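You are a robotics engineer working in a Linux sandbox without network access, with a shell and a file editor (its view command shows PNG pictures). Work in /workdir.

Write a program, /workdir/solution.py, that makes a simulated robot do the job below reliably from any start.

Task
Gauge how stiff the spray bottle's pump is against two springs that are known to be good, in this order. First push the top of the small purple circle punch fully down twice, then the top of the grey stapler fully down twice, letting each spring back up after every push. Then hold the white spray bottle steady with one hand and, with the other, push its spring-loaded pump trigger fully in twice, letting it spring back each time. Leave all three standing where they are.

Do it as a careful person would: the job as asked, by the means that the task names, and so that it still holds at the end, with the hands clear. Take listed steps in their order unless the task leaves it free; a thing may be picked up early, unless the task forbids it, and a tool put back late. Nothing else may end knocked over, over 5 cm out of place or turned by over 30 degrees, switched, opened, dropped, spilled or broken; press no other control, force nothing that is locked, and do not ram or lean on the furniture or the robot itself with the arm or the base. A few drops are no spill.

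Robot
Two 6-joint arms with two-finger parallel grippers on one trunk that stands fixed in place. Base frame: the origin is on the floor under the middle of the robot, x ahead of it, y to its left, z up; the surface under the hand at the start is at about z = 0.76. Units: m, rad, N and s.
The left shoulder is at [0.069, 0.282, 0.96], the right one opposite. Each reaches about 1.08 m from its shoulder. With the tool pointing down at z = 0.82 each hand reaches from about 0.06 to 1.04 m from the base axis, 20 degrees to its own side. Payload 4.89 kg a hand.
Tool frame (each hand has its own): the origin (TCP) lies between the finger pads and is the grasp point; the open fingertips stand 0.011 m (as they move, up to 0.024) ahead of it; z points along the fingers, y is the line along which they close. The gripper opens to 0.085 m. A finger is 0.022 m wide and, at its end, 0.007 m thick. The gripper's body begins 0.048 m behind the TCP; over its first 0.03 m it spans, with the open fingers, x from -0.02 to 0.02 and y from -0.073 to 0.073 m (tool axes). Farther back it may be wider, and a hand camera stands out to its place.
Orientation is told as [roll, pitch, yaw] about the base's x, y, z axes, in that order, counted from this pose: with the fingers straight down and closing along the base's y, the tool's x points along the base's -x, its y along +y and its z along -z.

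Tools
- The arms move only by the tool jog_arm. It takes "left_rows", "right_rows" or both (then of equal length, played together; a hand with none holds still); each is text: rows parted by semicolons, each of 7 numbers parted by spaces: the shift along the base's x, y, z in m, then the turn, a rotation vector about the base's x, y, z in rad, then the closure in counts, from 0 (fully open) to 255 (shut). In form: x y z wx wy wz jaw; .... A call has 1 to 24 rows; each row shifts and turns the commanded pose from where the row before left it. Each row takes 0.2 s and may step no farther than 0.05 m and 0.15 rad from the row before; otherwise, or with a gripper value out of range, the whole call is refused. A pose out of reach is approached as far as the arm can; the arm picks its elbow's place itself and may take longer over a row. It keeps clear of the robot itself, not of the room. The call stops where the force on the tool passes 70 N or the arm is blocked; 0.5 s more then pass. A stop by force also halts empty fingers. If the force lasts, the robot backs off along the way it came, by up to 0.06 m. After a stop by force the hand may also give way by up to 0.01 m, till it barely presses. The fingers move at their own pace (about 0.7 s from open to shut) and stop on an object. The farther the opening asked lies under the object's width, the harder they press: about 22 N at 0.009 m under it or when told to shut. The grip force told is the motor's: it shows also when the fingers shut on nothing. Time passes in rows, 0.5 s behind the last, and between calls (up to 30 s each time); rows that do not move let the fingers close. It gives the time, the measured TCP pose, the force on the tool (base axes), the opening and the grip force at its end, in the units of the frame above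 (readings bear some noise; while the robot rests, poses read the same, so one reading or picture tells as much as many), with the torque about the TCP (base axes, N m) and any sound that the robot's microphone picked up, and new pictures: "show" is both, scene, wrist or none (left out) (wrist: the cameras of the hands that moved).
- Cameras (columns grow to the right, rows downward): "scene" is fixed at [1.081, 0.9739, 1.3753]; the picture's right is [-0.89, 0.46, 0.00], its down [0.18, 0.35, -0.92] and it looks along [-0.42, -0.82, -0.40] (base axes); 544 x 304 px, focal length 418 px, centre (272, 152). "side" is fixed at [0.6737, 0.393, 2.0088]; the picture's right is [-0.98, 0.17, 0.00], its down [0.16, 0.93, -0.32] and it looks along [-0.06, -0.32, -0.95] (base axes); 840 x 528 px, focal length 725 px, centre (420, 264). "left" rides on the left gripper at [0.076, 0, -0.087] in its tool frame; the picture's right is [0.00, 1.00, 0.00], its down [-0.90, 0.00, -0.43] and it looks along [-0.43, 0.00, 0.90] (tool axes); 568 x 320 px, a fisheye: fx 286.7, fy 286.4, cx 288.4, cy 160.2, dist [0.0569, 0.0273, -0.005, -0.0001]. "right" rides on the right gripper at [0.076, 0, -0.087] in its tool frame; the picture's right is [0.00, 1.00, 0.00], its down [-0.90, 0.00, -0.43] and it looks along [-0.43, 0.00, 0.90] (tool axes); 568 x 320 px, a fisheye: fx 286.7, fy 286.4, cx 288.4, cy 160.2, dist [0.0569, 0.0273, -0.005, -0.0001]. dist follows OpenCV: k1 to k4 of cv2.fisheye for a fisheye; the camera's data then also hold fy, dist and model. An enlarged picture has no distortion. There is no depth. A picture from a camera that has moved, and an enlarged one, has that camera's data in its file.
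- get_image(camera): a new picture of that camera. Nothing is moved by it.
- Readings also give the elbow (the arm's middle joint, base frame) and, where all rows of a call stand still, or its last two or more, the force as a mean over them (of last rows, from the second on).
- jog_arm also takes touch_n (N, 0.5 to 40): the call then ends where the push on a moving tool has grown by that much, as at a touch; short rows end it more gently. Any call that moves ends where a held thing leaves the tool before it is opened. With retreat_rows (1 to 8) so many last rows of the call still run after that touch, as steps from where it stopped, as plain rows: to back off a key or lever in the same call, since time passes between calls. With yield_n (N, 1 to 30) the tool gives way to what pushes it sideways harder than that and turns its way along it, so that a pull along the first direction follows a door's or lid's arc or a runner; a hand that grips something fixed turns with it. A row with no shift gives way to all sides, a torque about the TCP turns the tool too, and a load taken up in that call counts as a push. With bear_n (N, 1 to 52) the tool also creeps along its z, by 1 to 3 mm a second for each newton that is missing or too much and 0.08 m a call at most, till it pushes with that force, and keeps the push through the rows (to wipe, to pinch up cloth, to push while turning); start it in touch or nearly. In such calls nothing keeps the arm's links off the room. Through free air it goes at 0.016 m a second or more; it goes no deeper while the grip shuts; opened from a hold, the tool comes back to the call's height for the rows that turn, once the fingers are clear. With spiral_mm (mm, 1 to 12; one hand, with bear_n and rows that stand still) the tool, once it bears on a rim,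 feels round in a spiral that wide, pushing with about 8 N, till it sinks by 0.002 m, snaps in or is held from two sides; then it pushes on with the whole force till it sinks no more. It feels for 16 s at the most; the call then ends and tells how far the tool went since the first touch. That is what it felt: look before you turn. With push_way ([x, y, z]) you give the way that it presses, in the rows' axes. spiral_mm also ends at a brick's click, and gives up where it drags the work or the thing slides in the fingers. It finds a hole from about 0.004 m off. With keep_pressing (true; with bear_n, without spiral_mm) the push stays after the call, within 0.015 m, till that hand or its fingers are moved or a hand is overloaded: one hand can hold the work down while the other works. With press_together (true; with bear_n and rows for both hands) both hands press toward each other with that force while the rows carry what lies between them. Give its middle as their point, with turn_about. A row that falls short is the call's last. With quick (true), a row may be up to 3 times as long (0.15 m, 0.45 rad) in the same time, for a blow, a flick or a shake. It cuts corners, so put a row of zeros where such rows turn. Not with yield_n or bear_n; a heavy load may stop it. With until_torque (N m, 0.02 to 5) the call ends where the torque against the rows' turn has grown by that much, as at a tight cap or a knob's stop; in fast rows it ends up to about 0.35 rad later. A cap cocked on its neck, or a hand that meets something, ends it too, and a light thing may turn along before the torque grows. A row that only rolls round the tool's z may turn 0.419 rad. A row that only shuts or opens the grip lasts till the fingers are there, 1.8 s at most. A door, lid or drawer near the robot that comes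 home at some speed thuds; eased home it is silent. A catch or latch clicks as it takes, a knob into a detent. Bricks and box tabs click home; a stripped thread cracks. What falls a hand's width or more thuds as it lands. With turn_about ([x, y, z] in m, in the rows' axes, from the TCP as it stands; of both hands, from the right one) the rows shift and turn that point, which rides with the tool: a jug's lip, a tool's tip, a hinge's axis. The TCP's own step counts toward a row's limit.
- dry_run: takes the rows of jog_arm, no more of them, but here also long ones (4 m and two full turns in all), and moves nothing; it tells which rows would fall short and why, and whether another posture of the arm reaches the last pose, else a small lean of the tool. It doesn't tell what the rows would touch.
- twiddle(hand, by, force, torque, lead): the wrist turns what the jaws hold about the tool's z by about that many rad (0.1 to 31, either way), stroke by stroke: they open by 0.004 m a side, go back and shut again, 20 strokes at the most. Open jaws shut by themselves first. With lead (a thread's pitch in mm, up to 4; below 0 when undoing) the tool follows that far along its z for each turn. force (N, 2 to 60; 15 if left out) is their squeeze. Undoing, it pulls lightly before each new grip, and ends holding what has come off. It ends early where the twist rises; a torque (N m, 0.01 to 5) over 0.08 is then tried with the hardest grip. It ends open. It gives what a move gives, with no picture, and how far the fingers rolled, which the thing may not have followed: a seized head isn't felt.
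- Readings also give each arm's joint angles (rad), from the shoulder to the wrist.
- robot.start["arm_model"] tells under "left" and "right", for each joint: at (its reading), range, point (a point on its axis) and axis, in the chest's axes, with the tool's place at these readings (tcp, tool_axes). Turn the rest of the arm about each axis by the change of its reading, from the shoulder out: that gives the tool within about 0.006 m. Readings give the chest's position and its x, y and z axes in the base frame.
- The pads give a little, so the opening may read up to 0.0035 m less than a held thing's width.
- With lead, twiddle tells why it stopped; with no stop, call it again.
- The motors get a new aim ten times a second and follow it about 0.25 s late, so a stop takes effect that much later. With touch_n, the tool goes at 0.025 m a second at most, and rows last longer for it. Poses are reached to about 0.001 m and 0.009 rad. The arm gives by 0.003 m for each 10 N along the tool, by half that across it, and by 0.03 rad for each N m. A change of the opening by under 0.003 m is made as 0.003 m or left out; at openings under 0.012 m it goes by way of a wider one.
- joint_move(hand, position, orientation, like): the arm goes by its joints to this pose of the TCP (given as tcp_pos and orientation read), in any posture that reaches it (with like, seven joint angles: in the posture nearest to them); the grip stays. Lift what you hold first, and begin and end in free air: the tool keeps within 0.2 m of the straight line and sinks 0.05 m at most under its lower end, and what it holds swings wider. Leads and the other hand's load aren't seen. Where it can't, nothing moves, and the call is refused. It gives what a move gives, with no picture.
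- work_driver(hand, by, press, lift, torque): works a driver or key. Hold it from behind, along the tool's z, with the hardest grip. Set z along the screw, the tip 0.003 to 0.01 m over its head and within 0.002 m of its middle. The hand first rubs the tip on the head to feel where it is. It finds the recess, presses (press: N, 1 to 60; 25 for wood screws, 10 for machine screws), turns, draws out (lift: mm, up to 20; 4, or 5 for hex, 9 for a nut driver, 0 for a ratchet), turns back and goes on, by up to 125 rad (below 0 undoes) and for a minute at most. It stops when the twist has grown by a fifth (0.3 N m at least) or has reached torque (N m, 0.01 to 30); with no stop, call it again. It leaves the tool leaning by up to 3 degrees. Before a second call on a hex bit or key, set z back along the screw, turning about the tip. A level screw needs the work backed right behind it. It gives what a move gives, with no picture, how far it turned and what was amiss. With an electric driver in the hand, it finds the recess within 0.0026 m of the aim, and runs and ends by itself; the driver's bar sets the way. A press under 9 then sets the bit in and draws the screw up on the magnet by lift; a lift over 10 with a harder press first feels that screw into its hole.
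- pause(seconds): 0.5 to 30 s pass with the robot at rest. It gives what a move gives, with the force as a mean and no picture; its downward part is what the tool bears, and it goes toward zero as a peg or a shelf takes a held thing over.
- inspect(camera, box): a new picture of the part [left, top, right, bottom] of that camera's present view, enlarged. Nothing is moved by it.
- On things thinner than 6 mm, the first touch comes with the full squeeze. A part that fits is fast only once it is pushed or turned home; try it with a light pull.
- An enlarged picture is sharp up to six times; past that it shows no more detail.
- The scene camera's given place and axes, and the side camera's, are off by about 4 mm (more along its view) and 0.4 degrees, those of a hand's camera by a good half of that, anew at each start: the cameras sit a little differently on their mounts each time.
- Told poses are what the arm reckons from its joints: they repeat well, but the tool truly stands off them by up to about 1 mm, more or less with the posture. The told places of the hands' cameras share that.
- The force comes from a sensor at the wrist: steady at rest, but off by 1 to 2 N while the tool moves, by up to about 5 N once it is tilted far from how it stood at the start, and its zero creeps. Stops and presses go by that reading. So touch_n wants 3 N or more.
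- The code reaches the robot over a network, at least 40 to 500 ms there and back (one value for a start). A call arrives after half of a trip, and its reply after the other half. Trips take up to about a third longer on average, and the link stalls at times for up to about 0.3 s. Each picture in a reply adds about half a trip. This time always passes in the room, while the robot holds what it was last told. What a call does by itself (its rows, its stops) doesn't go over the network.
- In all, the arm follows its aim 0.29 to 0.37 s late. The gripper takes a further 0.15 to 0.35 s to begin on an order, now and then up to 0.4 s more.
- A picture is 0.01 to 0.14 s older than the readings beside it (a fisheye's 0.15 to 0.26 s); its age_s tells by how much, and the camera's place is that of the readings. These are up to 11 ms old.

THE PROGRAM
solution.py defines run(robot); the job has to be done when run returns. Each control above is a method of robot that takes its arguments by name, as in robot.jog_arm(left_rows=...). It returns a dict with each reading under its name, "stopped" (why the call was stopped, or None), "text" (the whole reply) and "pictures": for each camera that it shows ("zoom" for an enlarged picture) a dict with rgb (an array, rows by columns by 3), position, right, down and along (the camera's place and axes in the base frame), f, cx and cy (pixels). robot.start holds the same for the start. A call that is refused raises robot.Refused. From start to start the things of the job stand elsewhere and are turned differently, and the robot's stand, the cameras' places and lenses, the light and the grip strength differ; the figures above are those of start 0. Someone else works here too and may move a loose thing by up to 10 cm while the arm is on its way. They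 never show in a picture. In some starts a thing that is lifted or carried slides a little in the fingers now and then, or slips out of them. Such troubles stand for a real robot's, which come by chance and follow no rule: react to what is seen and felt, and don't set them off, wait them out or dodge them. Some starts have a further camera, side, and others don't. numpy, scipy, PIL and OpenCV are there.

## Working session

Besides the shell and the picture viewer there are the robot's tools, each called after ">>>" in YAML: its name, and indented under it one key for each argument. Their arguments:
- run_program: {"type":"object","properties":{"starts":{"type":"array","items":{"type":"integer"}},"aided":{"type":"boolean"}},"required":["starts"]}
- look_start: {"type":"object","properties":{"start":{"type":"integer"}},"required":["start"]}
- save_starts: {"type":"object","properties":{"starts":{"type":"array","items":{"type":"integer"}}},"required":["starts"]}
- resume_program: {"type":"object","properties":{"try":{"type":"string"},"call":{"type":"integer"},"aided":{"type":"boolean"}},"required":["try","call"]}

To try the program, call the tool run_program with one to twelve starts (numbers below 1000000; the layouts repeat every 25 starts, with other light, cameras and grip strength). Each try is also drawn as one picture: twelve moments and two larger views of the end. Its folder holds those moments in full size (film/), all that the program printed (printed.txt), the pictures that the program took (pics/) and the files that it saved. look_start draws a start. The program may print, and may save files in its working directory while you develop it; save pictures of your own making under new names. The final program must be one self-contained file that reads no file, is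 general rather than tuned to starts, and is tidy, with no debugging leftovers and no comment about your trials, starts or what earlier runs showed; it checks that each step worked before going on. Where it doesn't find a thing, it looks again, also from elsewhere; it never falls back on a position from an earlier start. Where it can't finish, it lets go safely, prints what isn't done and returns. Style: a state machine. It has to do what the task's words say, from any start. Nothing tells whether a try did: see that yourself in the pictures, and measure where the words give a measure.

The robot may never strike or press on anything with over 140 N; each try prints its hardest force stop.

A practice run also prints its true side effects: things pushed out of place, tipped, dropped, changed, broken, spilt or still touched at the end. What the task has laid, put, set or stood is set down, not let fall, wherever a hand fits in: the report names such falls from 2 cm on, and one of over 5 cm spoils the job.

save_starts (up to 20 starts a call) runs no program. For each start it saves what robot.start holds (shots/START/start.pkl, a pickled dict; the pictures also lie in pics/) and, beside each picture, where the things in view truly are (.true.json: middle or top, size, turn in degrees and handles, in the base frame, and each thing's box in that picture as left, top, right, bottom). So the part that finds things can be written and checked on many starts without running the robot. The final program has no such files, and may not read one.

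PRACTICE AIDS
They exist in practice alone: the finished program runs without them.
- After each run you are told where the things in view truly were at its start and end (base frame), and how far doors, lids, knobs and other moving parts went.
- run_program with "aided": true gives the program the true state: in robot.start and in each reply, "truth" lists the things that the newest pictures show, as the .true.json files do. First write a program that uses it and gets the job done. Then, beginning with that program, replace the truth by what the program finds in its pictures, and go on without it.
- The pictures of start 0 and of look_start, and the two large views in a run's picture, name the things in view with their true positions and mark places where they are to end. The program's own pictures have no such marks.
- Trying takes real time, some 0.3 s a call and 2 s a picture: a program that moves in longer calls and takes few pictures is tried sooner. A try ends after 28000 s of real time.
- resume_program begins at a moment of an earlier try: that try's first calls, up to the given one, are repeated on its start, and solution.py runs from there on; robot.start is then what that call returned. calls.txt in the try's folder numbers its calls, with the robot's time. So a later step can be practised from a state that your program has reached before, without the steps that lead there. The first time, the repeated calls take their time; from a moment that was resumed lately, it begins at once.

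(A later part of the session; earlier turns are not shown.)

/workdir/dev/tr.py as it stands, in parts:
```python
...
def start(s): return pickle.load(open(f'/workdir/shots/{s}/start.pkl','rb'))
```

>>> run_program:
  starts: [5000,5001,5002,5003,5004,5005,5006,5007,5008,5009,5010,5011]

```text
start 5000: the program ran to its end; ended at 299 s after 176 calls; force stops 0; side effects: none; picture: runs/016_start5000/film.png
truly, at the start (base frame, m): punch lever middle [0.702, 0.0, 0.801], turned to -0.0 degrees (shut 0.0, open 8.0); stapler arm middle [0.705, 0.198, 0.801], turned to -0.0 degrees (shut 0.0, open 9.0); spray bottle middle [0.732, -0.132, 0.895], turned -19.0 degrees; spray bottle trigger middle [0.697, -0.12, 0.985], turned to -0.0 degrees (shut 0.0, open 20.0); stapler middle [0.705, 0.2, 0.776], turned -90.0 degrees; pulpboard coaster middle [0.835, -0.44, 0.761], turned -88.0 degrees; bone folder middle [0.893, 0.272, 0.763], turned -4.0 degrees; swing-out ruler middle [0.869, -0.162, 0.773], turned to 0.0 degrees (shut 88.0, open 0.0); orange box blank middle [0.915, 0.385, 0.76], its own corners [[0.81, 0.451, 0.761], [0.804, 0.33, 0.761], [1.02, 0.319, 0.761], [1.026, 0.439, 0.761]], 100% lying open; circle punch middle [0.705, 0.0, 0.775], turned -90.0 degrees; rubber stamp middle [0.922, -0.455, 0.773], turned -81.0 degrees
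truly, at the end (base frame, m): punch lever middle [0.703, 0.0, 0.801], turned to -0.0 degrees (shut 0.0, open 8.0); stapler arm middle [0.705, 0.197, 0.801], turned to -0.0 degrees (shut 0.0, open 9.0); spray bottle middle [0.732, -0.132, 0.895], turned -19.0 degrees; spray bottle trigger middle [0.697, -0.12, 0.985], turned to -0.0 degrees (shut 0.0, open 20.0)
truly, parts that move: punch lever turns from 0 (shut) to 8 (open) degrees: -0 at the start, -0 to 8.5 on the way, -0 at the end; stapler arm turns from 0 (shut) to 9 (open) degrees: -0 at the start, -0 to 9 on the way, -0 at the end; spray bottle trigger turns from 0 (shut) to 20 (open) degrees: -0 at the start, -0 to 20 on the way, -0 at the end; swing-out ruler turns from 88 (shut) to 0 (open) degrees: 0 at the start, 0 to 0 on the way, 0 at the end; clear guide rail turns from 0 (shut) to 92 (open) degrees: 91 at the start, 91 to 91 on the way, 91 at the end; punch ram slides from 0 (shut) to 11 (open) mm: -0 at the start, -0 to -0 on the way, -0 at the end
circle punch: 2 full pushes of 10 mm, 16.4 N when fully in, 1.06 N/mm
stapler: 2 full pushes of 14 mm, 5.1 N when fully in, 0.27 N/mm
spray bottle: 2 full pushes of 11 mm, 12.0 N when fully in, 0.52 N/mm

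start 5001: the program ran to its end; ended at 292 s after 167 calls; force stops 0; side effects: none; picture: runs/016_start5001/film.png
truly, at the start (base frame, m): punch lever middle [0.602, 0.0, 0.801], turned to -0.0 degrees (shut 0.0, open 8.0); stapler arm middle [0.605, 0.198, 0.801], turned to -0.0 degrees (shut 0.0, open 9.0); spray bottle middle [0.508, -0.189, 0.896], turned -48.0 degrees; spray bottle trigger middle [0.482, -0.157, 0.985], turned to -0.0 degrees (shut 0.0, open 20.0); stapler middle [0.605, 0.2, 0.776], turned -90.0 degrees; swing-out ruler middle [0.769, -0.162, 0.773], turned to 0.0 degrees (shut 88.0, open 0.0); circle punch middle [0.605, 0.0, 0.775], turned -90.0 degrees; pulpboard coaster middle [0.735, -0.44, 0.761], turned -88.0 degrees; paper offcut middle [0.855, -0.321, 0.76], its own corners [[0.791, -0.316, 0.76], [0.829, -0.38, 0.76], [0.919, -0.326, 0.76], [0.881, -0.262, 0.76]], 100% lying open; folded paper slip middle [0.867, -0.301, 0.769], its own corners [[0.824, -0.282, 0.762], [0.859, -0.348, 0.762], [0.861, -0.347, 0.763], [0.826, -0.281, 0.763]], 52% lying open; folded scrap paper middle [0.863, -0.312, 0.763], its own corners [[0.804, -0.289, 0.76], [0.856, -0.375, 0.76], [0.856, -0.375, 0.761], [0.805, -0.289, 0.761]], 51% lying open; rubber stamp middle [0.822, -0.455, 0.773], turned -81.0 degrees; bone folder middle [0.793, 0.272, 0.763], turned -4.0 degrees
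truly, at the end (base frame, m): punch lever middle [0.603, 0.0, 0.801], turned to -0.0 degrees (shut 0.0, open 8.0); stapler arm middle [0.605, 0.197, 0.801], turned to -0.0 degrees (shut 0.0, open 9.0); spray bottle middle [0.509, -0.196, 0.895], turned -48.0 degrees; spray bottle trigger middle [0.485, -0.168, 0.985], turned to -0.0 degrees (shut 0.0, open 20.0)
truly, parts that move: punch lever turns from 0 (shut) to 8 (open) degrees: -0 at the start, -0 to 8.5 on the way, -0 at the end; stapler arm turns from 0 (shut) to 9 (open) degrees: -0 at the start, -0 to 9 on the way, -0 at the end; spray bottle trigger turns from 0 (shut) to 20 (open) degrees: -0 at the start, -0 to 20 on the way, -0 at the end; swing-out ruler turns from 88 (shut) to 0 (open) degrees: 0 at the start, 0 to 0 on the way, 0 at the end; clear guide rail turns from 0 (shut) to 92 (open) degrees: 91 at the start, 91 to 91 on the way, 91 at the end; punch ram slides from 0 (shut) to 11 (open) mm: -0 at the start, -0 to -0 on the way, -0 at the end
circle punch: 2 full pushes of 10 mm, 15.3 N when fully in, 0.97 N/mm
stapler: 2 full pushes of 14 mm, 4.8 N when fully in, 0.29 N/mm
spray bottle: 2 full pushes of 11 mm, 11.3 N when fully in, 0.36 N/mm

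start 5002: the program ran to its end; ended at 286 s after 183 calls; force stops 0; side effects: none; picture: runs/016_start5002/film.png
truly, at the start (base frame, m): punch lever middle [0.652, 0.0, 0.801], turned to -0.0 degrees (shut 0.0, open 8.0); stapler arm middle [0.655, 0.198, 0.801], turned to -0.0 degrees (shut 0.0, open 9.0); spray bottle middle [0.631, -0.384, 0.895], turned -161.0 degrees; spray bottle trigger middle [0.666, -0.373, 0.985], turned to -0.0 degrees (shut 0.0, open 20.0); stapler middle [0.655, 0.2, 0.776], turned -90.0 degrees; bone folder middle [0.843, 0.272, 0.763], turned -4.0 degrees; circle punch middle [0.655, 0.0, 0.775], turned -90.0 degrees; clear guide rail middle [0.967, 0.148, 0.813], turned to 91.0 degrees (shut 0.0, open 92.0); orange box blank middle [0.865, 0.385, 0.76], its own corners [[0.76, 0.451, 0.761], [0.754, 0.33, 0.761], [0.97, 0.319, 0.761], [0.976, 0.439, 0.761]], 100% lying open; grid sheet middle [0.898, 0.001, 0.76], its own corners [[0.758, 0.217, 0.76], [0.758, -0.215, 0.76], [1.038, -0.215, 0.76], [1.038, 0.217, 0.76]], 100% lying open; scoring board middle [0.966, 0.033, 0.774], turned -90.0 degrees; white box blank middle [0.97, 0.032, 0.779], its own corners [[0.85, 0.064, 0.779], [0.88, -0.053, 0.779], [1.089, 0.0, 0.779], [1.06, 0.117, 0.779]], 100% lying open; swing-out ruler middle [0.819, -0.162, 0.773], turned to 0.0 degrees (shut 88.0, open 0.0); pulpboard coaster middle [0.785, -0.44, 0.761], turned -88.0 degrees
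truly, at the end (base frame, m): punch lever middle [0.653, -0.001, 0.801], turned to -0.0 degrees (shut 0.0, open 8.0); stapler arm middle [0.655, 0.197, 0.801], turned to -0.0 degrees (shut 0.0, open 9.0); spray bottle middle [0.63, -0.384, 0.895], turned -162.0 degrees; spray bottle trigger middle [0.664, -0.372, 0.985], turned to -0.0 degrees (shut 0.0, open 20.0)
truly, parts that move: punch lever turns from 0 (shut) to 8 (open) degrees: -0 at the start, -0 to 8.5 on the way, -0 at the end; stapler arm turns from 0 (shut) to 9 (open) degrees: -0 at the start, -0 to 9 on the way, -0 at the end; spray bottle trigger turns from 0 (shut) to 20 (open) degrees: -0 at the start, -0 to 20 on the way, -0 at the end; clear guide rail turns from 0 (shut) to 92 (open) degrees: 91 at the start, 91 to 91 on the way, 91 at the end; swing-out ruler turns from 88 (shut) to 0 (open) degrees: 0 at the start, 0 to 0 on the way, 0 at the end; punch ram slides from 0 (shut) to 11 (open) mm: -0 at the start, -0 to -0 on the way, -0 at the end; orange ink pad lid turns from 0 (shut) to 150 (open) degrees: -0 at the start, -0 to -0 on the way, -0 at the end
circle punch: 2 full pushes of 11 mm, 14.5 N when fully in, 0.85 N/mm
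stapler: 2 full pushes of 15 mm, 5.1 N when fully in, 0.21 N/mm
spray bottle: 2 full pushes of 10 mm, 12.7 N when fully in, 0.57 N/mm

start 5003: the program ran to its end; ended at 300 s after 184 calls; force stops 0; side effects: none; picture: runs/016_start5003/film.png
truly, at the start (base frame, m): punch lever middle [0.652, 0.0, 0.801], turned to -0.0 degrees (shut 0.0, open 8.0); stapler arm middle [0.655, 0.198, 0.801], turned to -0.0 degrees (shut 0.0, open 9.0); spray bottle middle [0.679, -0.265, 0.895], turned -106.0 degrees; spray bottle trigger middle [0.689, -0.23, 0.985], turned to -0.0 degrees (shut 0.0, open 20.0); stapler middle [0.655, 0.2, 0.776], turned -90.0 degrees; punch ram middle [0.63, 0.0, 0.785], slid to -0.0 (shut 0.0, open 0.011); circle punch middle [0.655, 0.0, 0.775], turned -90.0 degrees; bone folder middle [0.843, 0.272, 0.763], turned -4.0 degrees; swing-out ruler middle [0.819, -0.162, 0.773], turned to 0.0 degrees (shut 88.0, open 0.0); orange box blank middle [0.865, 0.385, 0.76], its own corners [[0.76, 0.451, 0.761], [0.754, 0.33, 0.761], [0.97, 0.319, 0.761], [0.976, 0.439, 0.761]], 100% lying open; pulpboard coaster middle [0.785, -0.44, 0.761], turned -88.0 degrees; clear guide rail middle [0.967, 0.148, 0.813], turned to 91.0 degrees (shut 0.0, open 92.0)
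truly, at the end (base frame, m): punch lever middle [0.654, -0.001, 0.801], turned to -0.0 degrees (shut 0.0, open 8.0); stapler arm middle [0.655, 0.197, 0.801], turned to -0.0 degrees (shut 0.0, open 9.0); spray bottle middle [0.679, -0.267, 0.895], turned -106.0 degrees; spray bottle trigger middle [0.689, -0.232, 0.985], turned to -0.0 degrees (shut 0.0, open 20.0)
truly, parts that move: punch lever turns from 0 (shut) to 8 (open) degrees: -0 at the start, -0 to 8.5 on the way, -0 at the end; stapler arm turns from 0 (shut) to 9 (open) degrees: -0 at the start, -0 to 9 on the way, -0 at the end; spray bottle trigger turns from 0 (shut) to 20 (open) degrees: -0 at the start, -0 to 20 on the way, -0 at the end; punch ram slides from 0 (shut) to 11 (open) mm: -0 at the start, -0 to 9.5 on the way, -0 at the end; swing-out ruler turns from 88 (shut) to 0 (open) degrees: 0 at the start, 0 to 0 on the way, 0 at the end; clear guide rail turns from 0 (shut) to 92 (open) degrees: 91 at the start, 91 to 91 on the way, 91 at the end; orange ink pad lid turns from 0 (shut) to 150 (open) degrees: -0 at the start, -0 to -0 on the way, -0 at the end
circle punch: 2 full pushes of 11 mm, 14.8 N when fully in, 0.85 N/mm
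stapler: 2 full pushes of 15 mm, 5.6 N when fully in, 0.27 N/mm
spray bottle: 2 full pushes of 12 mm, 11.2 N when fully in, 0.40 N/mm

start 5004: the program ran to its end; ended at 319 s after 182 calls; force stops 0; side effects: none; picture: runs/016_start5004/film.png
truly, at the start (base frame, m): punch lever middle [0.702, -0.05, 0.801], turned to -0.0 degrees (shut 0.0, open 8.0); stapler arm middle [0.705, 0.148, 0.801], turned to -0.0 degrees (shut 0.0, open 9.0); spray bottle middle [0.609, -0.523, 0.895], turned 17.0 degrees; spray bottle trigger middle [0.573, -0.533, 0.985], turned to -0.0 degrees (shut 0.0, open 20.0); stapler middle [0.705, 0.15, 0.776], turned -90.0 degrees; circle punch middle [0.705, -0.05, 0.775], turned -90.0 degrees; pulpboard coaster middle [0.835, -0.49, 0.761], turned -88.0 degrees; note card middle [0.832, -0.635, 0.76], its own corners [[0.797, -0.57, 0.76], [0.79, -0.697, 0.76], [0.867, -0.701, 0.76], [0.873, -0.574, 0.76]], 100% lying open; rubber stamp middle [0.922, -0.505, 0.773], turned -81.0 degrees; rubber stamp middle [0.907, -0.588, 0.773], turned -111.0 degrees; bone folder middle [0.893, 0.222, 0.763], turned -4.0 degrees
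truly, at the end (base frame, m): punch lever middle [0.703, -0.051, 0.801], turned to -0.0 degrees (shut 0.0, open 8.0); stapler arm middle [0.705, 0.147, 0.801], turned to -0.0 degrees (shut 0.0, open 9.0); spray bottle middle [0.61, -0.524, 0.895], turned 17.0 degrees; spray bottle trigger middle [0.575, -0.534, 0.985], turned to -0.0 degrees (shut 0.0, open 20.0)
truly, parts that move: punch lever turns from 0 (shut) to 8 (open) degrees: -0 at the start, -0 to 8.5 on the way, -0 at the end; stapler arm turns from 0 (shut) to 9 (open) degrees: -0 at the start, -0 to 9 on the way, -0 at the end; spray bottle trigger turns from 0 (shut) to 20 (open) degrees: -0 at the start, -0 to 20 on the way, -0 at the end; swing-out ruler turns from 88 (shut) to 0 (open) degrees: 0 at the start, 0 to 0 on the way, 0 at the end; clear guide rail turns from 0 (shut) to 92 (open) degrees: 91 at the start, 91 to 91 on the way, 91 at the end; punch ram slides from 0 (shut) to 11 (open) mm: -0 at the start, -0 to -0 on the way, -0 at the end
circle punch: 2 full pushes of 11 mm, 15.7 N when fully in, 0.94 N/mm
stapler: 2 full pushes of 16 mm, 5.6 N when fully in, 0.26 N/mm
spray bottle: 2 full pushes of 11 mm, 12.0 N when fully in, 0.42 N/mm

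start 5005: the program ran to its end; ended at 300 s after 173 calls; force stops 0; side effects: none; picture: runs/016_start5005/film.png
truly, at the start (base frame, m): punch lever middle [0.652, 0.0, 0.801], turned to -0.0 degrees (shut 0.0, open 8.0); stapler arm middle [0.655, 0.198, 0.801], turned to -0.0 degrees (shut 0.0, open 9.0); spray bottle middle [0.6, -0.243, 0.895], turned -85.0 degrees; spray bottle trigger middle [0.596, -0.206, 0.985], turned to -0.0 degrees (shut 0.0, open 20.0); stapler middle [0.655, 0.2, 0.776], turned -90.0 degrees; circle punch middle [0.655, 0.0, 0.775], turned -90.0 degrees; swing-out ruler middle [0.819, -0.162, 0.773], turned to 0.0 degrees (shut 88.0, open 0.0); pulpboard coaster middle [0.785, -0.44, 0.761], turned -88.0 degrees
truly, at the end (base frame, m): punch lever middle [0.654, -0.001, 0.801], turned to -0.0 degrees (shut 0.0, open 8.0); stapler arm middle [0.655, 0.197, 0.801], turned to -0.0 degrees (shut 0.0, open 9.0); spray bottle middle [0.6, -0.244, 0.895], turned -85.0 degrees; spray bottle trigger middle [0.596, -0.207, 0.985], turned to -0.0 degrees (shut 0.0, open 20.0)
truly, parts that move: punch lever turns from 0 (shut) to 8 (open) degrees: -0 at the start, -0 to 8.5 on the way, -0 at the end; stapler arm turns from 0 (shut) to 9 (open) degrees: -0 at the start, -0 to 9 on the way, -0 at the end; spray bottle trigger turns from 0 (shut) to 20 (open) degrees: -0 at the start, -0 to 20 on the way, -0 at the end; swing-out ruler turns from 88 (shut) to 0 (open) degrees: 0 at the start, 0 to 0 on the way, 0 at the end; clear guide rail turns from 0 (shut) to 92 (open) degrees: 91 at the start, 91 to 91 on the way, 91 at the end; punch ram slides from 0 (shut) to 11 (open) mm: -0 at the start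, -0 to -0 on the way, -0 at the end
circle punch: 2 full pushes of 11 mm, 16.2 N when fully in, 0.98 N/mm
stapler: 2 full pushes of 15 mm, 4.3 N when fully in, 0.11 N/mm
spray bottle: 2 full pushes of 11 mm, 11.2 N when fully in, 0.38 N/mm

start 5006: the program ran to its end; ended at 333 s after 179 calls; force stops 0; side effects: none; picture: runs/016_start5006/film.png
truly, at the start (base frame, m): punch lever middle [0.652, 0.0, 0.801], turned to -0.0 degrees (shut 0.0, open 8.0); stapler arm middle [0.655, 0.198, 0.801], turned to -0.0 degrees (shut 0.0, open 9.0); spray bottle middle [0.626, -0.316, 0.895], turned -100.0 degrees; spray bottle trigger middle [0.633, -0.28, 0.985], turned to -0.0 degrees (shut 0.0, open 20.0); stapler middle [0.655, 0.2, 0.776], turned -90.0 degrees; circle punch middle [0.655, 0.0, 0.775], turned -90.0 degrees; swing-out ruler middle [0.819, -0.162, 0.773], turned to 0.0 degrees (shut 88.0, open 0.0); pulpboard coaster middle [0.785, -0.44, 0.761], turned -88.0 degrees
truly, at the end (base frame, m): punch lever middle [0.653, 0.0, 0.801], turned to -0.0 degrees (shut 0.0, open 8.0); stapler arm middle [0.655, 0.197, 0.801], turned to -0.0 degrees (shut 0.0, open 9.0); spray bottle middle [0.625, -0.316, 0.895], turned -100.0 degrees; spray bottle trigger middle [0.632, -0.28, 0.985], turned to -0.0 degrees (shut 0.0, open 20.0)
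truly, parts that move: punch lever turns from 0 (shut) to 8 (open) degrees: -0 at the start, -0 to 8.5 on the way, -0 at the end; stapler arm turns from 0 (shut) to 9 (open) degrees: -0 at the start, -0 to 9 on the way, -0 at the end; spray bottle trigger turns from 0 (shut) to 20 (open) degrees: -0 at the start, -0 to 20 on the way, -0 at the end; swing-out ruler turns from 88 (shut) to 0 (open) degrees: 0 at the start, 0 to 0 on the way, 0 at the end; clear guide rail turns from 0 (shut) to 92 (open) degrees: 91 at the start, 91 to 91 on the way, 91 at the end; punch ram slides from 0 (shut) to 11 (open) mm: -0 at the start, -0 to -0 on the way, -0 at the end; orange ink pad lid turns from 0 (shut) to 150 (open) degrees: -0 at the start, -0 to -0 on the way, -0 at the end
circle punch: 2 full pushes of 11 mm, 14.4 N when fully in, 0.80 N/mm
stapler: 2 full pushes of 15 mm, 5.6 N when fully in, 0.29 N/mm
spray bottle: 2 full pushes of 11 mm, 12.0 N when fully in, 0.48 N/mm

start 5007: the program ran to its end; ended at 286 s after 175 calls; force stops 0; side effects: none; picture: runs/016_start5007/film.png
truly, at the start (base frame, m): punch lever middle [0.702, 0.05, 0.801], turned to -0.0 degrees (shut 0.0, open 8.0); stapler arm middle [0.705, 0.248, 0.801], turned to -0.0 degrees (shut 0.0, open 9.0); spray bottle middle [0.753, -0.222, 0.895], turned -75.0 degrees; spray bottle trigger middle [0.744, -0.186, 0.985], turned to -0.0 degrees (shut 0.0, open 20.0); stapler middle [0.705, 0.25, 0.776], turned -90.0 degrees; bone folder middle [0.893, 0.322, 0.763], turned -4.0 degrees; orange box blank middle [0.915, 0.435, 0.76], its own corners [[0.81, 0.501, 0.761], [0.804, 0.38, 0.761], [1.02, 0.369, 0.761], [1.026, 0.489, 0.761]], 100% lying open;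 punch ram middle [0.68, 0.05, 0.785], slid to -0.0 (shut 0.0, open 0.011); circle punch middle [0.705, 0.05, 0.775], turned -90.0 degrees; scored card base middle [0.91, 0.595, 0.76], its own corners [[0.8, 0.661, 0.761], [0.805, 0.521, 0.761], [1.02, 0.529, 0.761], [1.016, 0.668, 0.761]], 100% lying open; clear guide rail middle [1.017, 0.198, 0.813], turned to 91.0 degrees (shut 0.0, open 92.0); swing-out ruler middle [0.869, -0.112, 0.773], turned to 0.0 degrees (shut 88.0, open 0.0); pulpboard coaster middle [0.835, -0.39, 0.761], turned -88.0 degrees
truly, at the end (base frame, m): punch lever middle [0.703, 0.05, 0.801], turned to -0.0 degrees (shut 0.0, open 8.0); stapler arm middle [0.705, 0.247, 0.801], turned to -0.0 degrees (shut 0.0, open 9.0); spray bottle middle [0.755, -0.223, 0.895], turned -75.0 degrees; spray bottle trigger middle [0.745, -0.187, 0.985], turned to -0.0 degrees (shut 0.0, open 20.0)
truly, parts that move: punch lever turns from 0 (shut) to 8 (open) degrees: -0 at the start, -0 to 8.5 on the way, -0 at the end; stapler arm turns from 0 (shut) to 9 (open) degrees: -0 at the start, -0 to 9 on the way, -0 at the end; spray bottle trigger turns from 0 (shut) to 20 (open) degrees: -0 at the start, -0 to 20 on the way, -0 at the end; punch ram slides from 0 (shut) to 11 (open) mm: -0 at the start, -0 to 9.5 on the way, -0 at the end; clear guide rail turns from 0 (shut) to 92 (open) degrees: 91 at the start, 91 to 91 on the way, 91 at the end; swing-out ruler turns from 88 (shut) to 0 (open) degrees: 0 at the start, 0 to 0 on the way, 0 at the end; orange ink pad lid turns from 0 (shut) to 150 (open) degrees: -0 at the start, -0 to -0 on the way, -0 at the end
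circle punch: 2 full pushes of 11 mm, 15.5 N when fully in, 0.92 N/mm
stapler: 2 full pushes of 15 mm, 5.3 N when fully in, 0.24 N/mm
spray bottle: 2 full pushes of 11 mm, 11.2 N when fully in, 0.41 N/mm

start 5008: the program ran to its end; ended at 356 s after 178 calls; force stops 0; side effects: none; picture: runs/016_start5008/film.png
truly, at the start (base frame, m): punch lever middle [0.652, 0.0, 0.801], turned to -0.0 degrees (shut 0.0, open 8.0); stapler arm middle [0.655, 0.198, 0.801], turned to -0.0 degrees (shut 0.0, open 9.0); spray bottle middle [0.533, -0.427, 0.895], turned -31.0 degrees; spray bottle trigger middle [0.501, -0.408, 0.985], turned to -0.0 degrees (shut 0.0, open 20.0); pulpboard coaster middle [0.785, -0.44, 0.761], turned -88.0 degrees; stapler middle [0.655, 0.2, 0.776], turned -90.0 degrees; rubber stamp middle [0.872, -0.455, 0.773], turned -81.0 degrees; circle punch middle [0.655, 0.0, 0.775], turned -90.0 degrees; note card middle [0.782, -0.585, 0.76], its own corners [[0.747, -0.52, 0.76], [0.74, -0.647, 0.76], [0.817, -0.651, 0.76], [0.823, -0.524, 0.76]], 100% lying open; swing-out ruler middle [0.819, -0.162, 0.773], turned to 0.0 degrees (shut 88.0, open 0.0); rubber stamp middle [0.857, -0.538, 0.773], turned -111.0 degrees; paper offcut middle [0.905, -0.321, 0.76], its own corners [[0.841, -0.316, 0.76], [0.879, -0.38, 0.76], [0.969, -0.326, 0.76], [0.931, -0.262, 0.76]], 100% lying open; folded scrap paper middle [0.913, -0.312, 0.763], its own corners [[0.854, -0.289, 0.76], [0.906, -0.375, 0.76], [0.906, -0.375, 0.761], [0.855, -0.289, 0.761]], 51% lying open; folded paper slip middle [0.917, -0.301, 0.769], its own corners [[0.874, -0.282, 0.762], [0.909, -0.348, 0.762], [0.911, -0.347, 0.763], [0.876, -0.281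, 0.763]], 52% lying open; orange ink pad lid middle [0.958, -0.48, 0.776], turned to -0.0 degrees (shut 0.0, open 150.0); orange ink pad middle [0.96, -0.48, 0.767], turned -90.0 degrees
truly, at the end (base frame, m): punch lever middle [0.652, 0.0, 0.801], turned to -0.0 degrees (shut 0.0, open 8.0); stapler arm middle [0.655, 0.197, 0.801], turned to -0.0 degrees (shut 0.0, open 9.0); spray bottle middle [0.534, -0.429, 0.895], turned -31.0 degrees; spray bottle trigger middle [0.503, -0.41, 0.985], turned to -0.0 degrees (shut 0.0, open 20.0)
truly, parts that move: punch lever turns from 0 (shut) to 8 (open) degrees: -0 at the start, -0 to 8.5 on the way, -0 at the end; stapler arm turns from 0 (shut) to 9 (open) degrees: -0 at the start, -0 to 9 on the way, -0 at the end; spray bottle trigger turns from 0 (shut) to 20 (open) degrees: -0 at the start, -0 to 20 on the way, -0 at the end; swing-out ruler turns from 88 (shut) to 0 (open) degrees: 0 at the start, 0 to 0 on the way, 0 at the end; orange ink pad lid turns from 0 (shut) to 150 (open) degrees: -0 at the start, -0 to -0 on the way, -0 at the end; clear guide rail turns from 0 (shut) to 92 (open) degrees: 91 at the start, 91 to 91 on the way, 91 at the end; punch ram slides from 0 (shut) to 11 (open) mm: -0 at the start, -0 to -0 on the way, -0 at the end
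circle punch: 2 full pushes of 11 mm, 14.9 N when fully in, 0.81 N/mm
stapler: 2 full pushes of 16 mm, 5.2 N when fully in, 0.19 N/mm
spray bottle: 2 full pushes of 11 mm, 11.7 N when fully in, 0.50 N/mm

start 5009: the program ran to its end; ended at 306 s after 181 calls; force stops 0; side effects: none; picture: runs/016_start5009/film.png
truly, at the start (base frame, m): punch lever middle [0.652, -0.05, 0.801], turned to -0.0 degrees (shut 0.0, open 8.0); stapler arm middle [0.655, 0.149, 0.801], turned to -0.0 degrees (shut 0.0, open 9.0); spray bottle middle [0.688, -0.399, 0.895], turned -104.0 degrees; spray bottle trigger middle [0.696, -0.363, 0.985], turned to -0.0 degrees (shut 0.0, open 20.0); stapler middle [0.655, 0.15, 0.776], turned -90.0 degrees; pulpboard coaster middle [0.785, -0.49, 0.761], turned -88.0 degrees; rubber stamp middle [0.872, -0.505, 0.773], turned -81.0 degrees; note card middle [0.782, -0.635, 0.76], its own corners [[0.747, -0.57, 0.76], [0.741, -0.696, 0.76], [0.817, -0.7, 0.76], [0.823, -0.574, 0.76]], 100% lying open; rubber stamp middle [0.857, -0.588, 0.773], turned -111.0 degrees; circle punch middle [0.655, -0.05, 0.775], turned -90.0 degrees; swing-out ruler middle [0.819, -0.212, 0.773], turned to 0.0 degrees (shut 88.0, open 0.0); paper offcut middle [0.905, -0.371, 0.76], its own corners [[0.841, -0.366, 0.76], [0.879, -0.43, 0.76], [0.969, -0.376, 0.76], [0.931, -0.312, 0.76]], 100% lying open; folded scrap paper middle [0.914, -0.362, 0.763], its own corners [[0.854, -0.339, 0.76], [0.906, -0.425, 0.76], [0.906, -0.424, 0.761], [0.855, -0.339, 0.761]], 51% lying open; folded paper slip middle [0.917, -0.351, 0.769], its own corners [[0.874, -0.331, 0.762], [0.909, -0.398, 0.762], [0.911, -0.397, 0.763], [0.876,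 -0.331, 0.763]], 52% lying open; bone folder middle [0.843, 0.222, 0.763], turned -4.0 degrees; orange ink pad lid middle [0.958, -0.53, 0.776], turned to -0.0 degrees (shut 0.0, open 150.0)
truly, at the end (base frame, m): punch lever middle [0.653, -0.051, 0.801], turned to -0.0 degrees (shut 0.0, open 8.0); stapler arm middle [0.655, 0.147, 0.801], turned to -0.0 degrees (shut 0.0, open 9.0); spray bottle middle [0.686, -0.4, 0.895], turned -104.0 degrees; spray bottle trigger middle [0.695, -0.364, 0.985], turned to -0.0 degrees (shut 0.0, open 20.0)
truly, parts that move: punch lever turns from 0 (shut) to 8 (open) degrees: -0 at the start, -0 to 8.5 on the way, -0 at the end; stapler arm turns from 0 (shut) to 9 (open) degrees: -0 at the start, -0 to 9 on the way, -0 at the end; spray bottle trigger turns from 0 (shut) to 20 (open) degrees: -0 at the start, -0 to 20 on the way, -0 at the end; swing-out ruler turns from 88 (shut) to 0 (open) degrees: 0 at the start, 0 to 0 on the way, 0 at the end; orange ink pad lid turns from 0 (shut) to 150 (open) degrees: -0 at the start, -0 to -0 on the way, -0 at the end; clear guide rail turns from 0 (shut) to 92 (open) degrees: 91 at the start, 91 to 91 on the way, 91 at the end; punch ram slides from 0 (shut) to 11 (open) mm: -0 at the start, -0 to -0 on the way, -0 at the end
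circle punch: 2 full pushes of 11 mm, 15.4 N when fully in, 0.91 N/mm
stapler: 2 full pushes of 16 mm, 5.0 N when fully in, 0.19 N/mm
spray bottle: 2 full pushes of 11 mm, 11.4 N when fully in, 0.39 N/mm

start 5010: the program ran to its end; ended at 388 s after 180 calls; force stops 0; side effects: none; picture: runs/016_start5010/film.png
truly, at the start (base frame, m): punch lever middle [0.702, 0.0, 0.801], turned to -0.0 degrees (shut 0.0, open 8.0); stapler arm middle [0.705, 0.198, 0.801], turned to -0.0 degrees (shut 0.0, open 9.0); spray bottle middle [0.612, -0.125, 0.895], turned -92.0 degrees; spray bottle trigger middle [0.613, -0.088, 0.985], turned to -0.0 degrees (shut 0.0, open 20.0); stapler middle [0.705, 0.2, 0.776], turned -90.0 degrees; circle punch middle [0.705, 0.0, 0.775], turned -90.0 degrees; bone folder middle [0.893, 0.272, 0.763], turned -4.0 degrees
truly, at the end (base frame, m): punch lever middle [0.703, 0.0, 0.801], turned to -0.0 degrees (shut 0.0, open 8.0); stapler arm middle [0.706, 0.196, 0.801], turned to -0.0 degrees (shut 0.0, open 9.0); spray bottle middle [0.612, -0.126, 0.895], turned -92.0 degrees; spray bottle trigger middle [0.613, -0.089, 0.985], turned to -0.0 degrees (shut 0.0, open 20.0)
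truly, parts that move: punch lever turns from 0 (shut) to 8 (open) degrees: -0 at the start, -0 to 8.5 on the way, -0 at the end; stapler arm turns from 0 (shut) to 9 (open) degrees: -0 at the start, -0 to 9 on the way, -0 at the end; spray bottle trigger turns from 0 (shut) to 20 (open) degrees: -0 at the start, -0 to 20 on the way, -0 at the end; swing-out ruler turns from 88 (shut) to 0 (open) degrees: 0 at the start, 0 to 0 on the way, 0 at the end; clear guide rail turns from 0 (shut) to 92 (open) degrees: 91 at the start, 91 to 91 on the way, 91 at the end; punch ram slides from 0 (shut) to 11 (open) mm: -0 at the start, -0 to -0 on the way, -0 at the end
circle punch: 2 full pushes of 11 mm, 15.2 N when fully in, 0.88 N/mm
stapler: 2 full pushes of 17 mm, 5.6 N when fully in, 0.24 N/mm
spray bottle: 2 full pushes of 12 mm, 10.8 N when fully in, 0.40 N/mm

start 5011: the program ran to its end; ended at 333 s after 177 calls; force stops 0; side effects: none; picture: runs/016_start5011/film.png
truly, at the start (base frame, m): punch lever middle [0.602, -0.05, 0.801], turned to -0.0 degrees (shut 0.0, open 8.0); stapler arm middle [0.605, 0.148, 0.801], turned to -0.0 degrees (shut 0.0, open 9.0); spray bottle middle [0.618, -0.233, 0.895], turned -113.0 degrees; spray bottle trigger middle [0.632, -0.199, 0.985], turned to -0.0 degrees (shut 0.0, open 20.0); stapler middle [0.605, 0.15, 0.776], turned -90.0 degrees; bone folder middle [0.793, 0.222, 0.763], turned -4.0 degrees; pulpboard coaster middle [0.735, -0.49, 0.761], turned -88.0 degrees; swing-out ruler middle [0.769, -0.212, 0.773], turned to 0.0 degrees (shut 88.0, open 0.0); circle punch middle [0.605, -0.05, 0.775], turned -90.0 degrees; orange box blank middle [0.815, 0.335, 0.76], its own corners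 [[0.71, 0.401, 0.761], [0.704, 0.28, 0.761], [0.92, 0.269, 0.761], [0.926, 0.389, 0.761]], 100% lying open; paper offcut middle [0.855, -0.371, 0.76], its own corners [[0.791, -0.366, 0.76], [0.829, -0.43, 0.76], [0.919, -0.376, 0.76], [0.881, -0.312, 0.76]], 100% lying open; rubber stamp middle [0.822, -0.505, 0.773], turned -81.0 degrees; folded paper slip middle [0.867, -0.351, 0.769], its own corners [[0.824, -0.332, 0.762], [0.859, -0.398, 0.762], [0.861, -0.397, 0.763], [0.826, -0.331, 0.763]], 52% lying open; folded scrap paper middle [0.863, -0.362, 0.763], its own corners [[0.804, -0.339, 0.76], [0.856, -0.425, 0.76], [0.856, -0.425, 0.761], [0.805, -0.339, 0.761]], 51% lying open; clear guide rail middle [0.917, 0.098, 0.813], turned to 91.0 degrees (shut 0.0, open 92.0); rubber stamp middle [0.807, -0.588, 0.773], turned -111.0 degrees
truly, at the end (base frame, m): punch lever middle [0.603, -0.051, 0.801], turned to -0.0 degrees (shut 0.0, open 8.0); stapler arm middle [0.605, 0.147, 0.801], turned to -0.0 degrees (shut 0.0, open 9.0); spray bottle middle [0.618, -0.235, 0.895], turned -113.0 degrees; spray bottle trigger middle [0.632, -0.201, 0.985], turned to -0.0 degrees (shut 0.0, open 20.0)
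truly, parts that move: punch lever turns from 0 (shut) to 8 (open) degrees: -0 at the start, -0 to 8.5 on the way, -0 at the end; stapler arm turns from 0 (shut) to 9 (open) degrees: -0 at the start, -0 to 9 on the way, -0 at the end; spray bottle trigger turns from 0 (shut) to 20 (open) degrees: -0 at the start, -0 to 20 on the way, -0 at the end; swing-out ruler turns from 88 (shut) to 0 (open) degrees: 0 at the start, 0 to 0 on the way, 0 at the end; clear guide rail turns from 0 (shut) to 92 (open) degrees: 91 at the start, 91 to 91 on the way, 91 at the end; orange ink pad lid turns from 0 (shut) to 150 (open) degrees: -0 at the start, -0 to -0 on the way, -0 at the end; punch ram slides from 0 (shut) to 11 (open) mm: -0 at the start, -0 to -0 on the way, -0 at the end
circle punch: 2 full pushes of 11 mm, 15.5 N when fully in, 0.85 N/mm
stapler: 2 full pushes of 15 mm, 4.5 N when fully in, 0.17 N/mm
spray bottle: 2 full pushes of 12 mm, 11.8 N when fully in, 0.46 N/mm
```

View /workdir/runs/016_start5001/film.png

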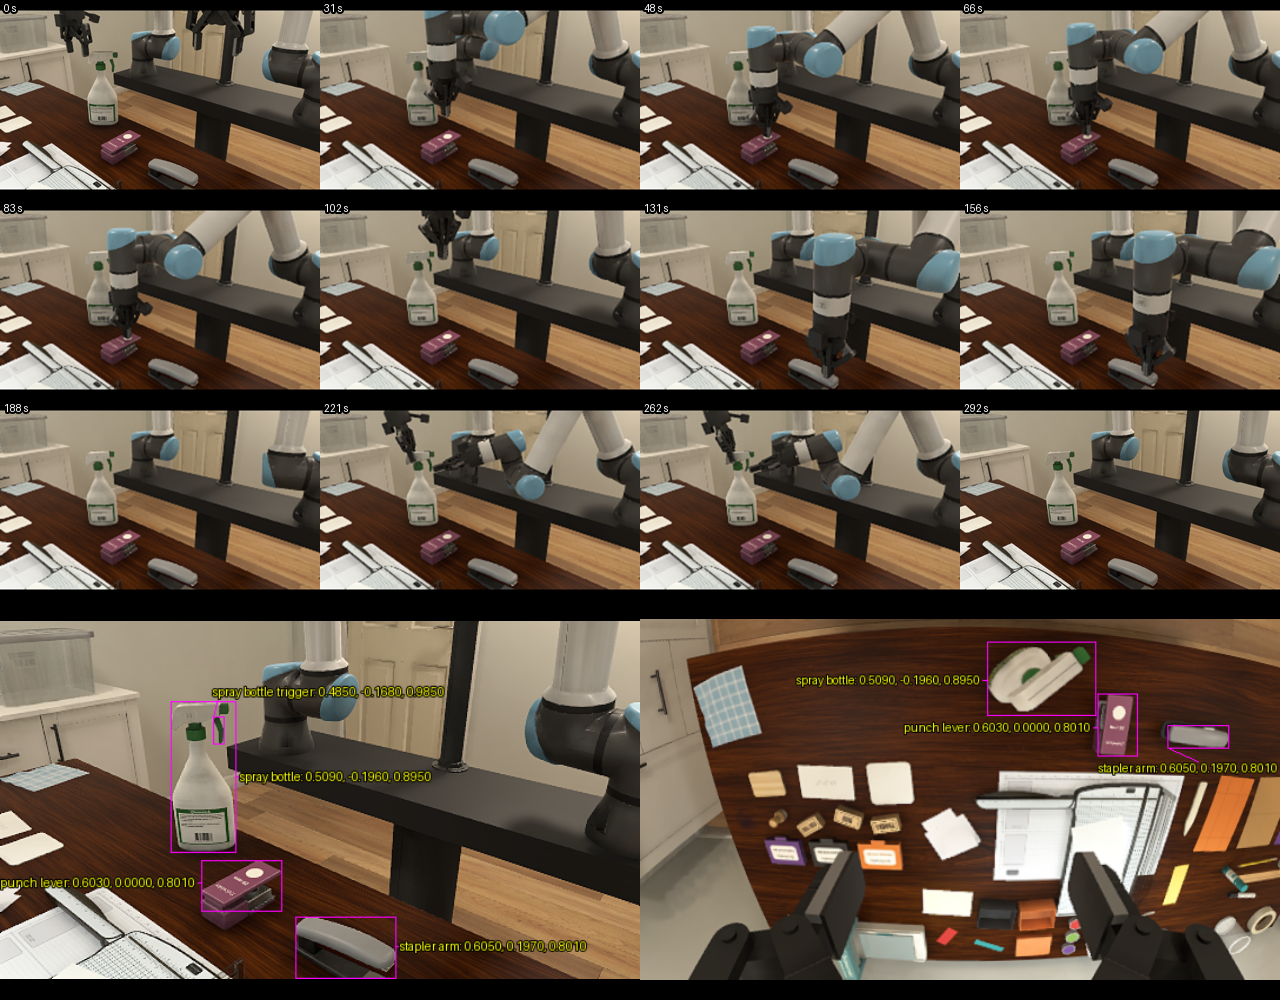

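```bash
cd /workdir; python3 - <<'EOF'
import json,glob,pickle,numpy as np
for s in (1,26):
    f=sorted(glob.glob(f'shots/{s}/pics/*.true.json'))
    for g in f:
        t=[t for t in json.load(open(g))['things'] if t['name']=='spray bottle']
        if t: print(s,{k:t[0][k] for k in ('centre','yaw','tilt')}); break
    d=pickle.load(open(f'shots/{s}/start.pkl','rb')); print(d['left_tcp_pos'],d['right_tcp_pos'],d['right_ft_force'])
EOF
head -8 runs/016_start5001/calls.txt | cut -c1-260; grep "SEE" runs/009_start201/log.txt | grep spray; for d in runs/016_*; do echo -n "$(grep -ci click $d/calls.txt) "; done
```

```text
1 {'centre': [0.508, -0.195, 0.895], 'yaw': -47.0, 'tilt': 0}
[0.5595, 0.2809, 1.04] [0.7022, -0.2566, 1.0027] [0.0, 0.0, 0.0]
26 {'centre': [0.508, -0.195, 0.895], 'yaw': -47.0, 'tilt': 0}
[0.6356, 0.2415, 1.0732] [0.5995, -0.187, 1.0173] [0.0, 0.0, 0.0]
1 1.4 s jog_arm
2 3.4 s jog_arm
3 5.1 s jog_arm
4 6.9 s jog_arm
5 7.1 s get_image
6 7.3 s get_image
7 21.9 s jog_arm
8 25.8 s jog_arm
SEE 1 find spray bottle 0.5121 -0.2014 132.2 0.77/1.00 0.78/1.00 rank 0.70
SEE 2 again spray bottle 0.5121 -0.2014 131.7 0.00/0.12 0.78/1.00 rank 0.75
SEE 3 again spray bottle 0.5121 -0.2014 131.8 0.00/0.00 0.78/1.00 rank 0.75
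SEE 4 again spray bottle 0.5121 -0.2014 132.2 0.00/0.00 0.78/1.00 rank 0.75
SEE 5 again spray bottle 0.5121 -0.2014 132.2 0.00/0.08 0.78/1.00 rank 0.75
SEE 6 again spray bottle 0.5121 -0.2014 131.8 0.00/0.00 0.78/1.00 rank 0.75
SEE 7 again spray bottle 0.5121 -0.2014 132.2 0.00/0.00 0.79/1.00 rank 0.75
SEE 8 again spray bottle 0.5111 -0.2005 132.1 0.90/0.22 0.90/1.00 rank 0.85
SEE 9 again spray bottle 0.5117 -0.2005 133.7 0.89/0.22 0.87/1.00 rank 0.83
SEE 10 again spray bottle 0.5121 -0.2001 133.0 0.90/0.22 0.88/1.00 rank 0.83
SEE 11 find spray bottle 0.5126 -0.2026 132.1 0.77/1.00 0.77/1.00 rank 0.70
0 0 0 0 0 0 0 0 0 0 0 0 
```

>>> save_starts:
  starts: [5001]

```text
shots/5001: start.pkl, pics/000_scene.true.json, pics/000_right.true.json, pics/000_left.true.json, pics/000_side.true.json
```

```bash
cd /workdir; python3 - <<'EOF'
import json,glob,pickle,numpy as np,cv2
d=pickle.load(open('shots/5001/start.pkl','rb')); print(d['left_tcp_pos'],d['right_tcp_pos'],d['right_ft_force'])
for g in sorted(glob.glob('shots/5001/pics/*.true.json')):
    t=[t for t in json.load(open(g))['things'] if t['name']=='spray bottle']
    if t: print({k:t[0][k] for k in ('centre','yaw','tilt')}); break
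P=d['pictures']; a=P['scene']['rgb']; b=P['right']['rgb']
h=max(a.shape[0],b.shape[0]); pad=lambda x:np.pad(x,((0,h-x.shape[0]),(0,0),(0,0)))
cv2.imwrite('dev/v.png',np.hstack([pad(a),pad(b)])[...,::-1])
EOF
```

```text
[0.5084, 0.2362, 1.0982] [0.5496, -0.2487, 1.0292] [0.6, -0.8, 0.5]
{'centre': [0.508, -0.189, 0.896], 'yaw': -48.0, 'tilt': 3}
```

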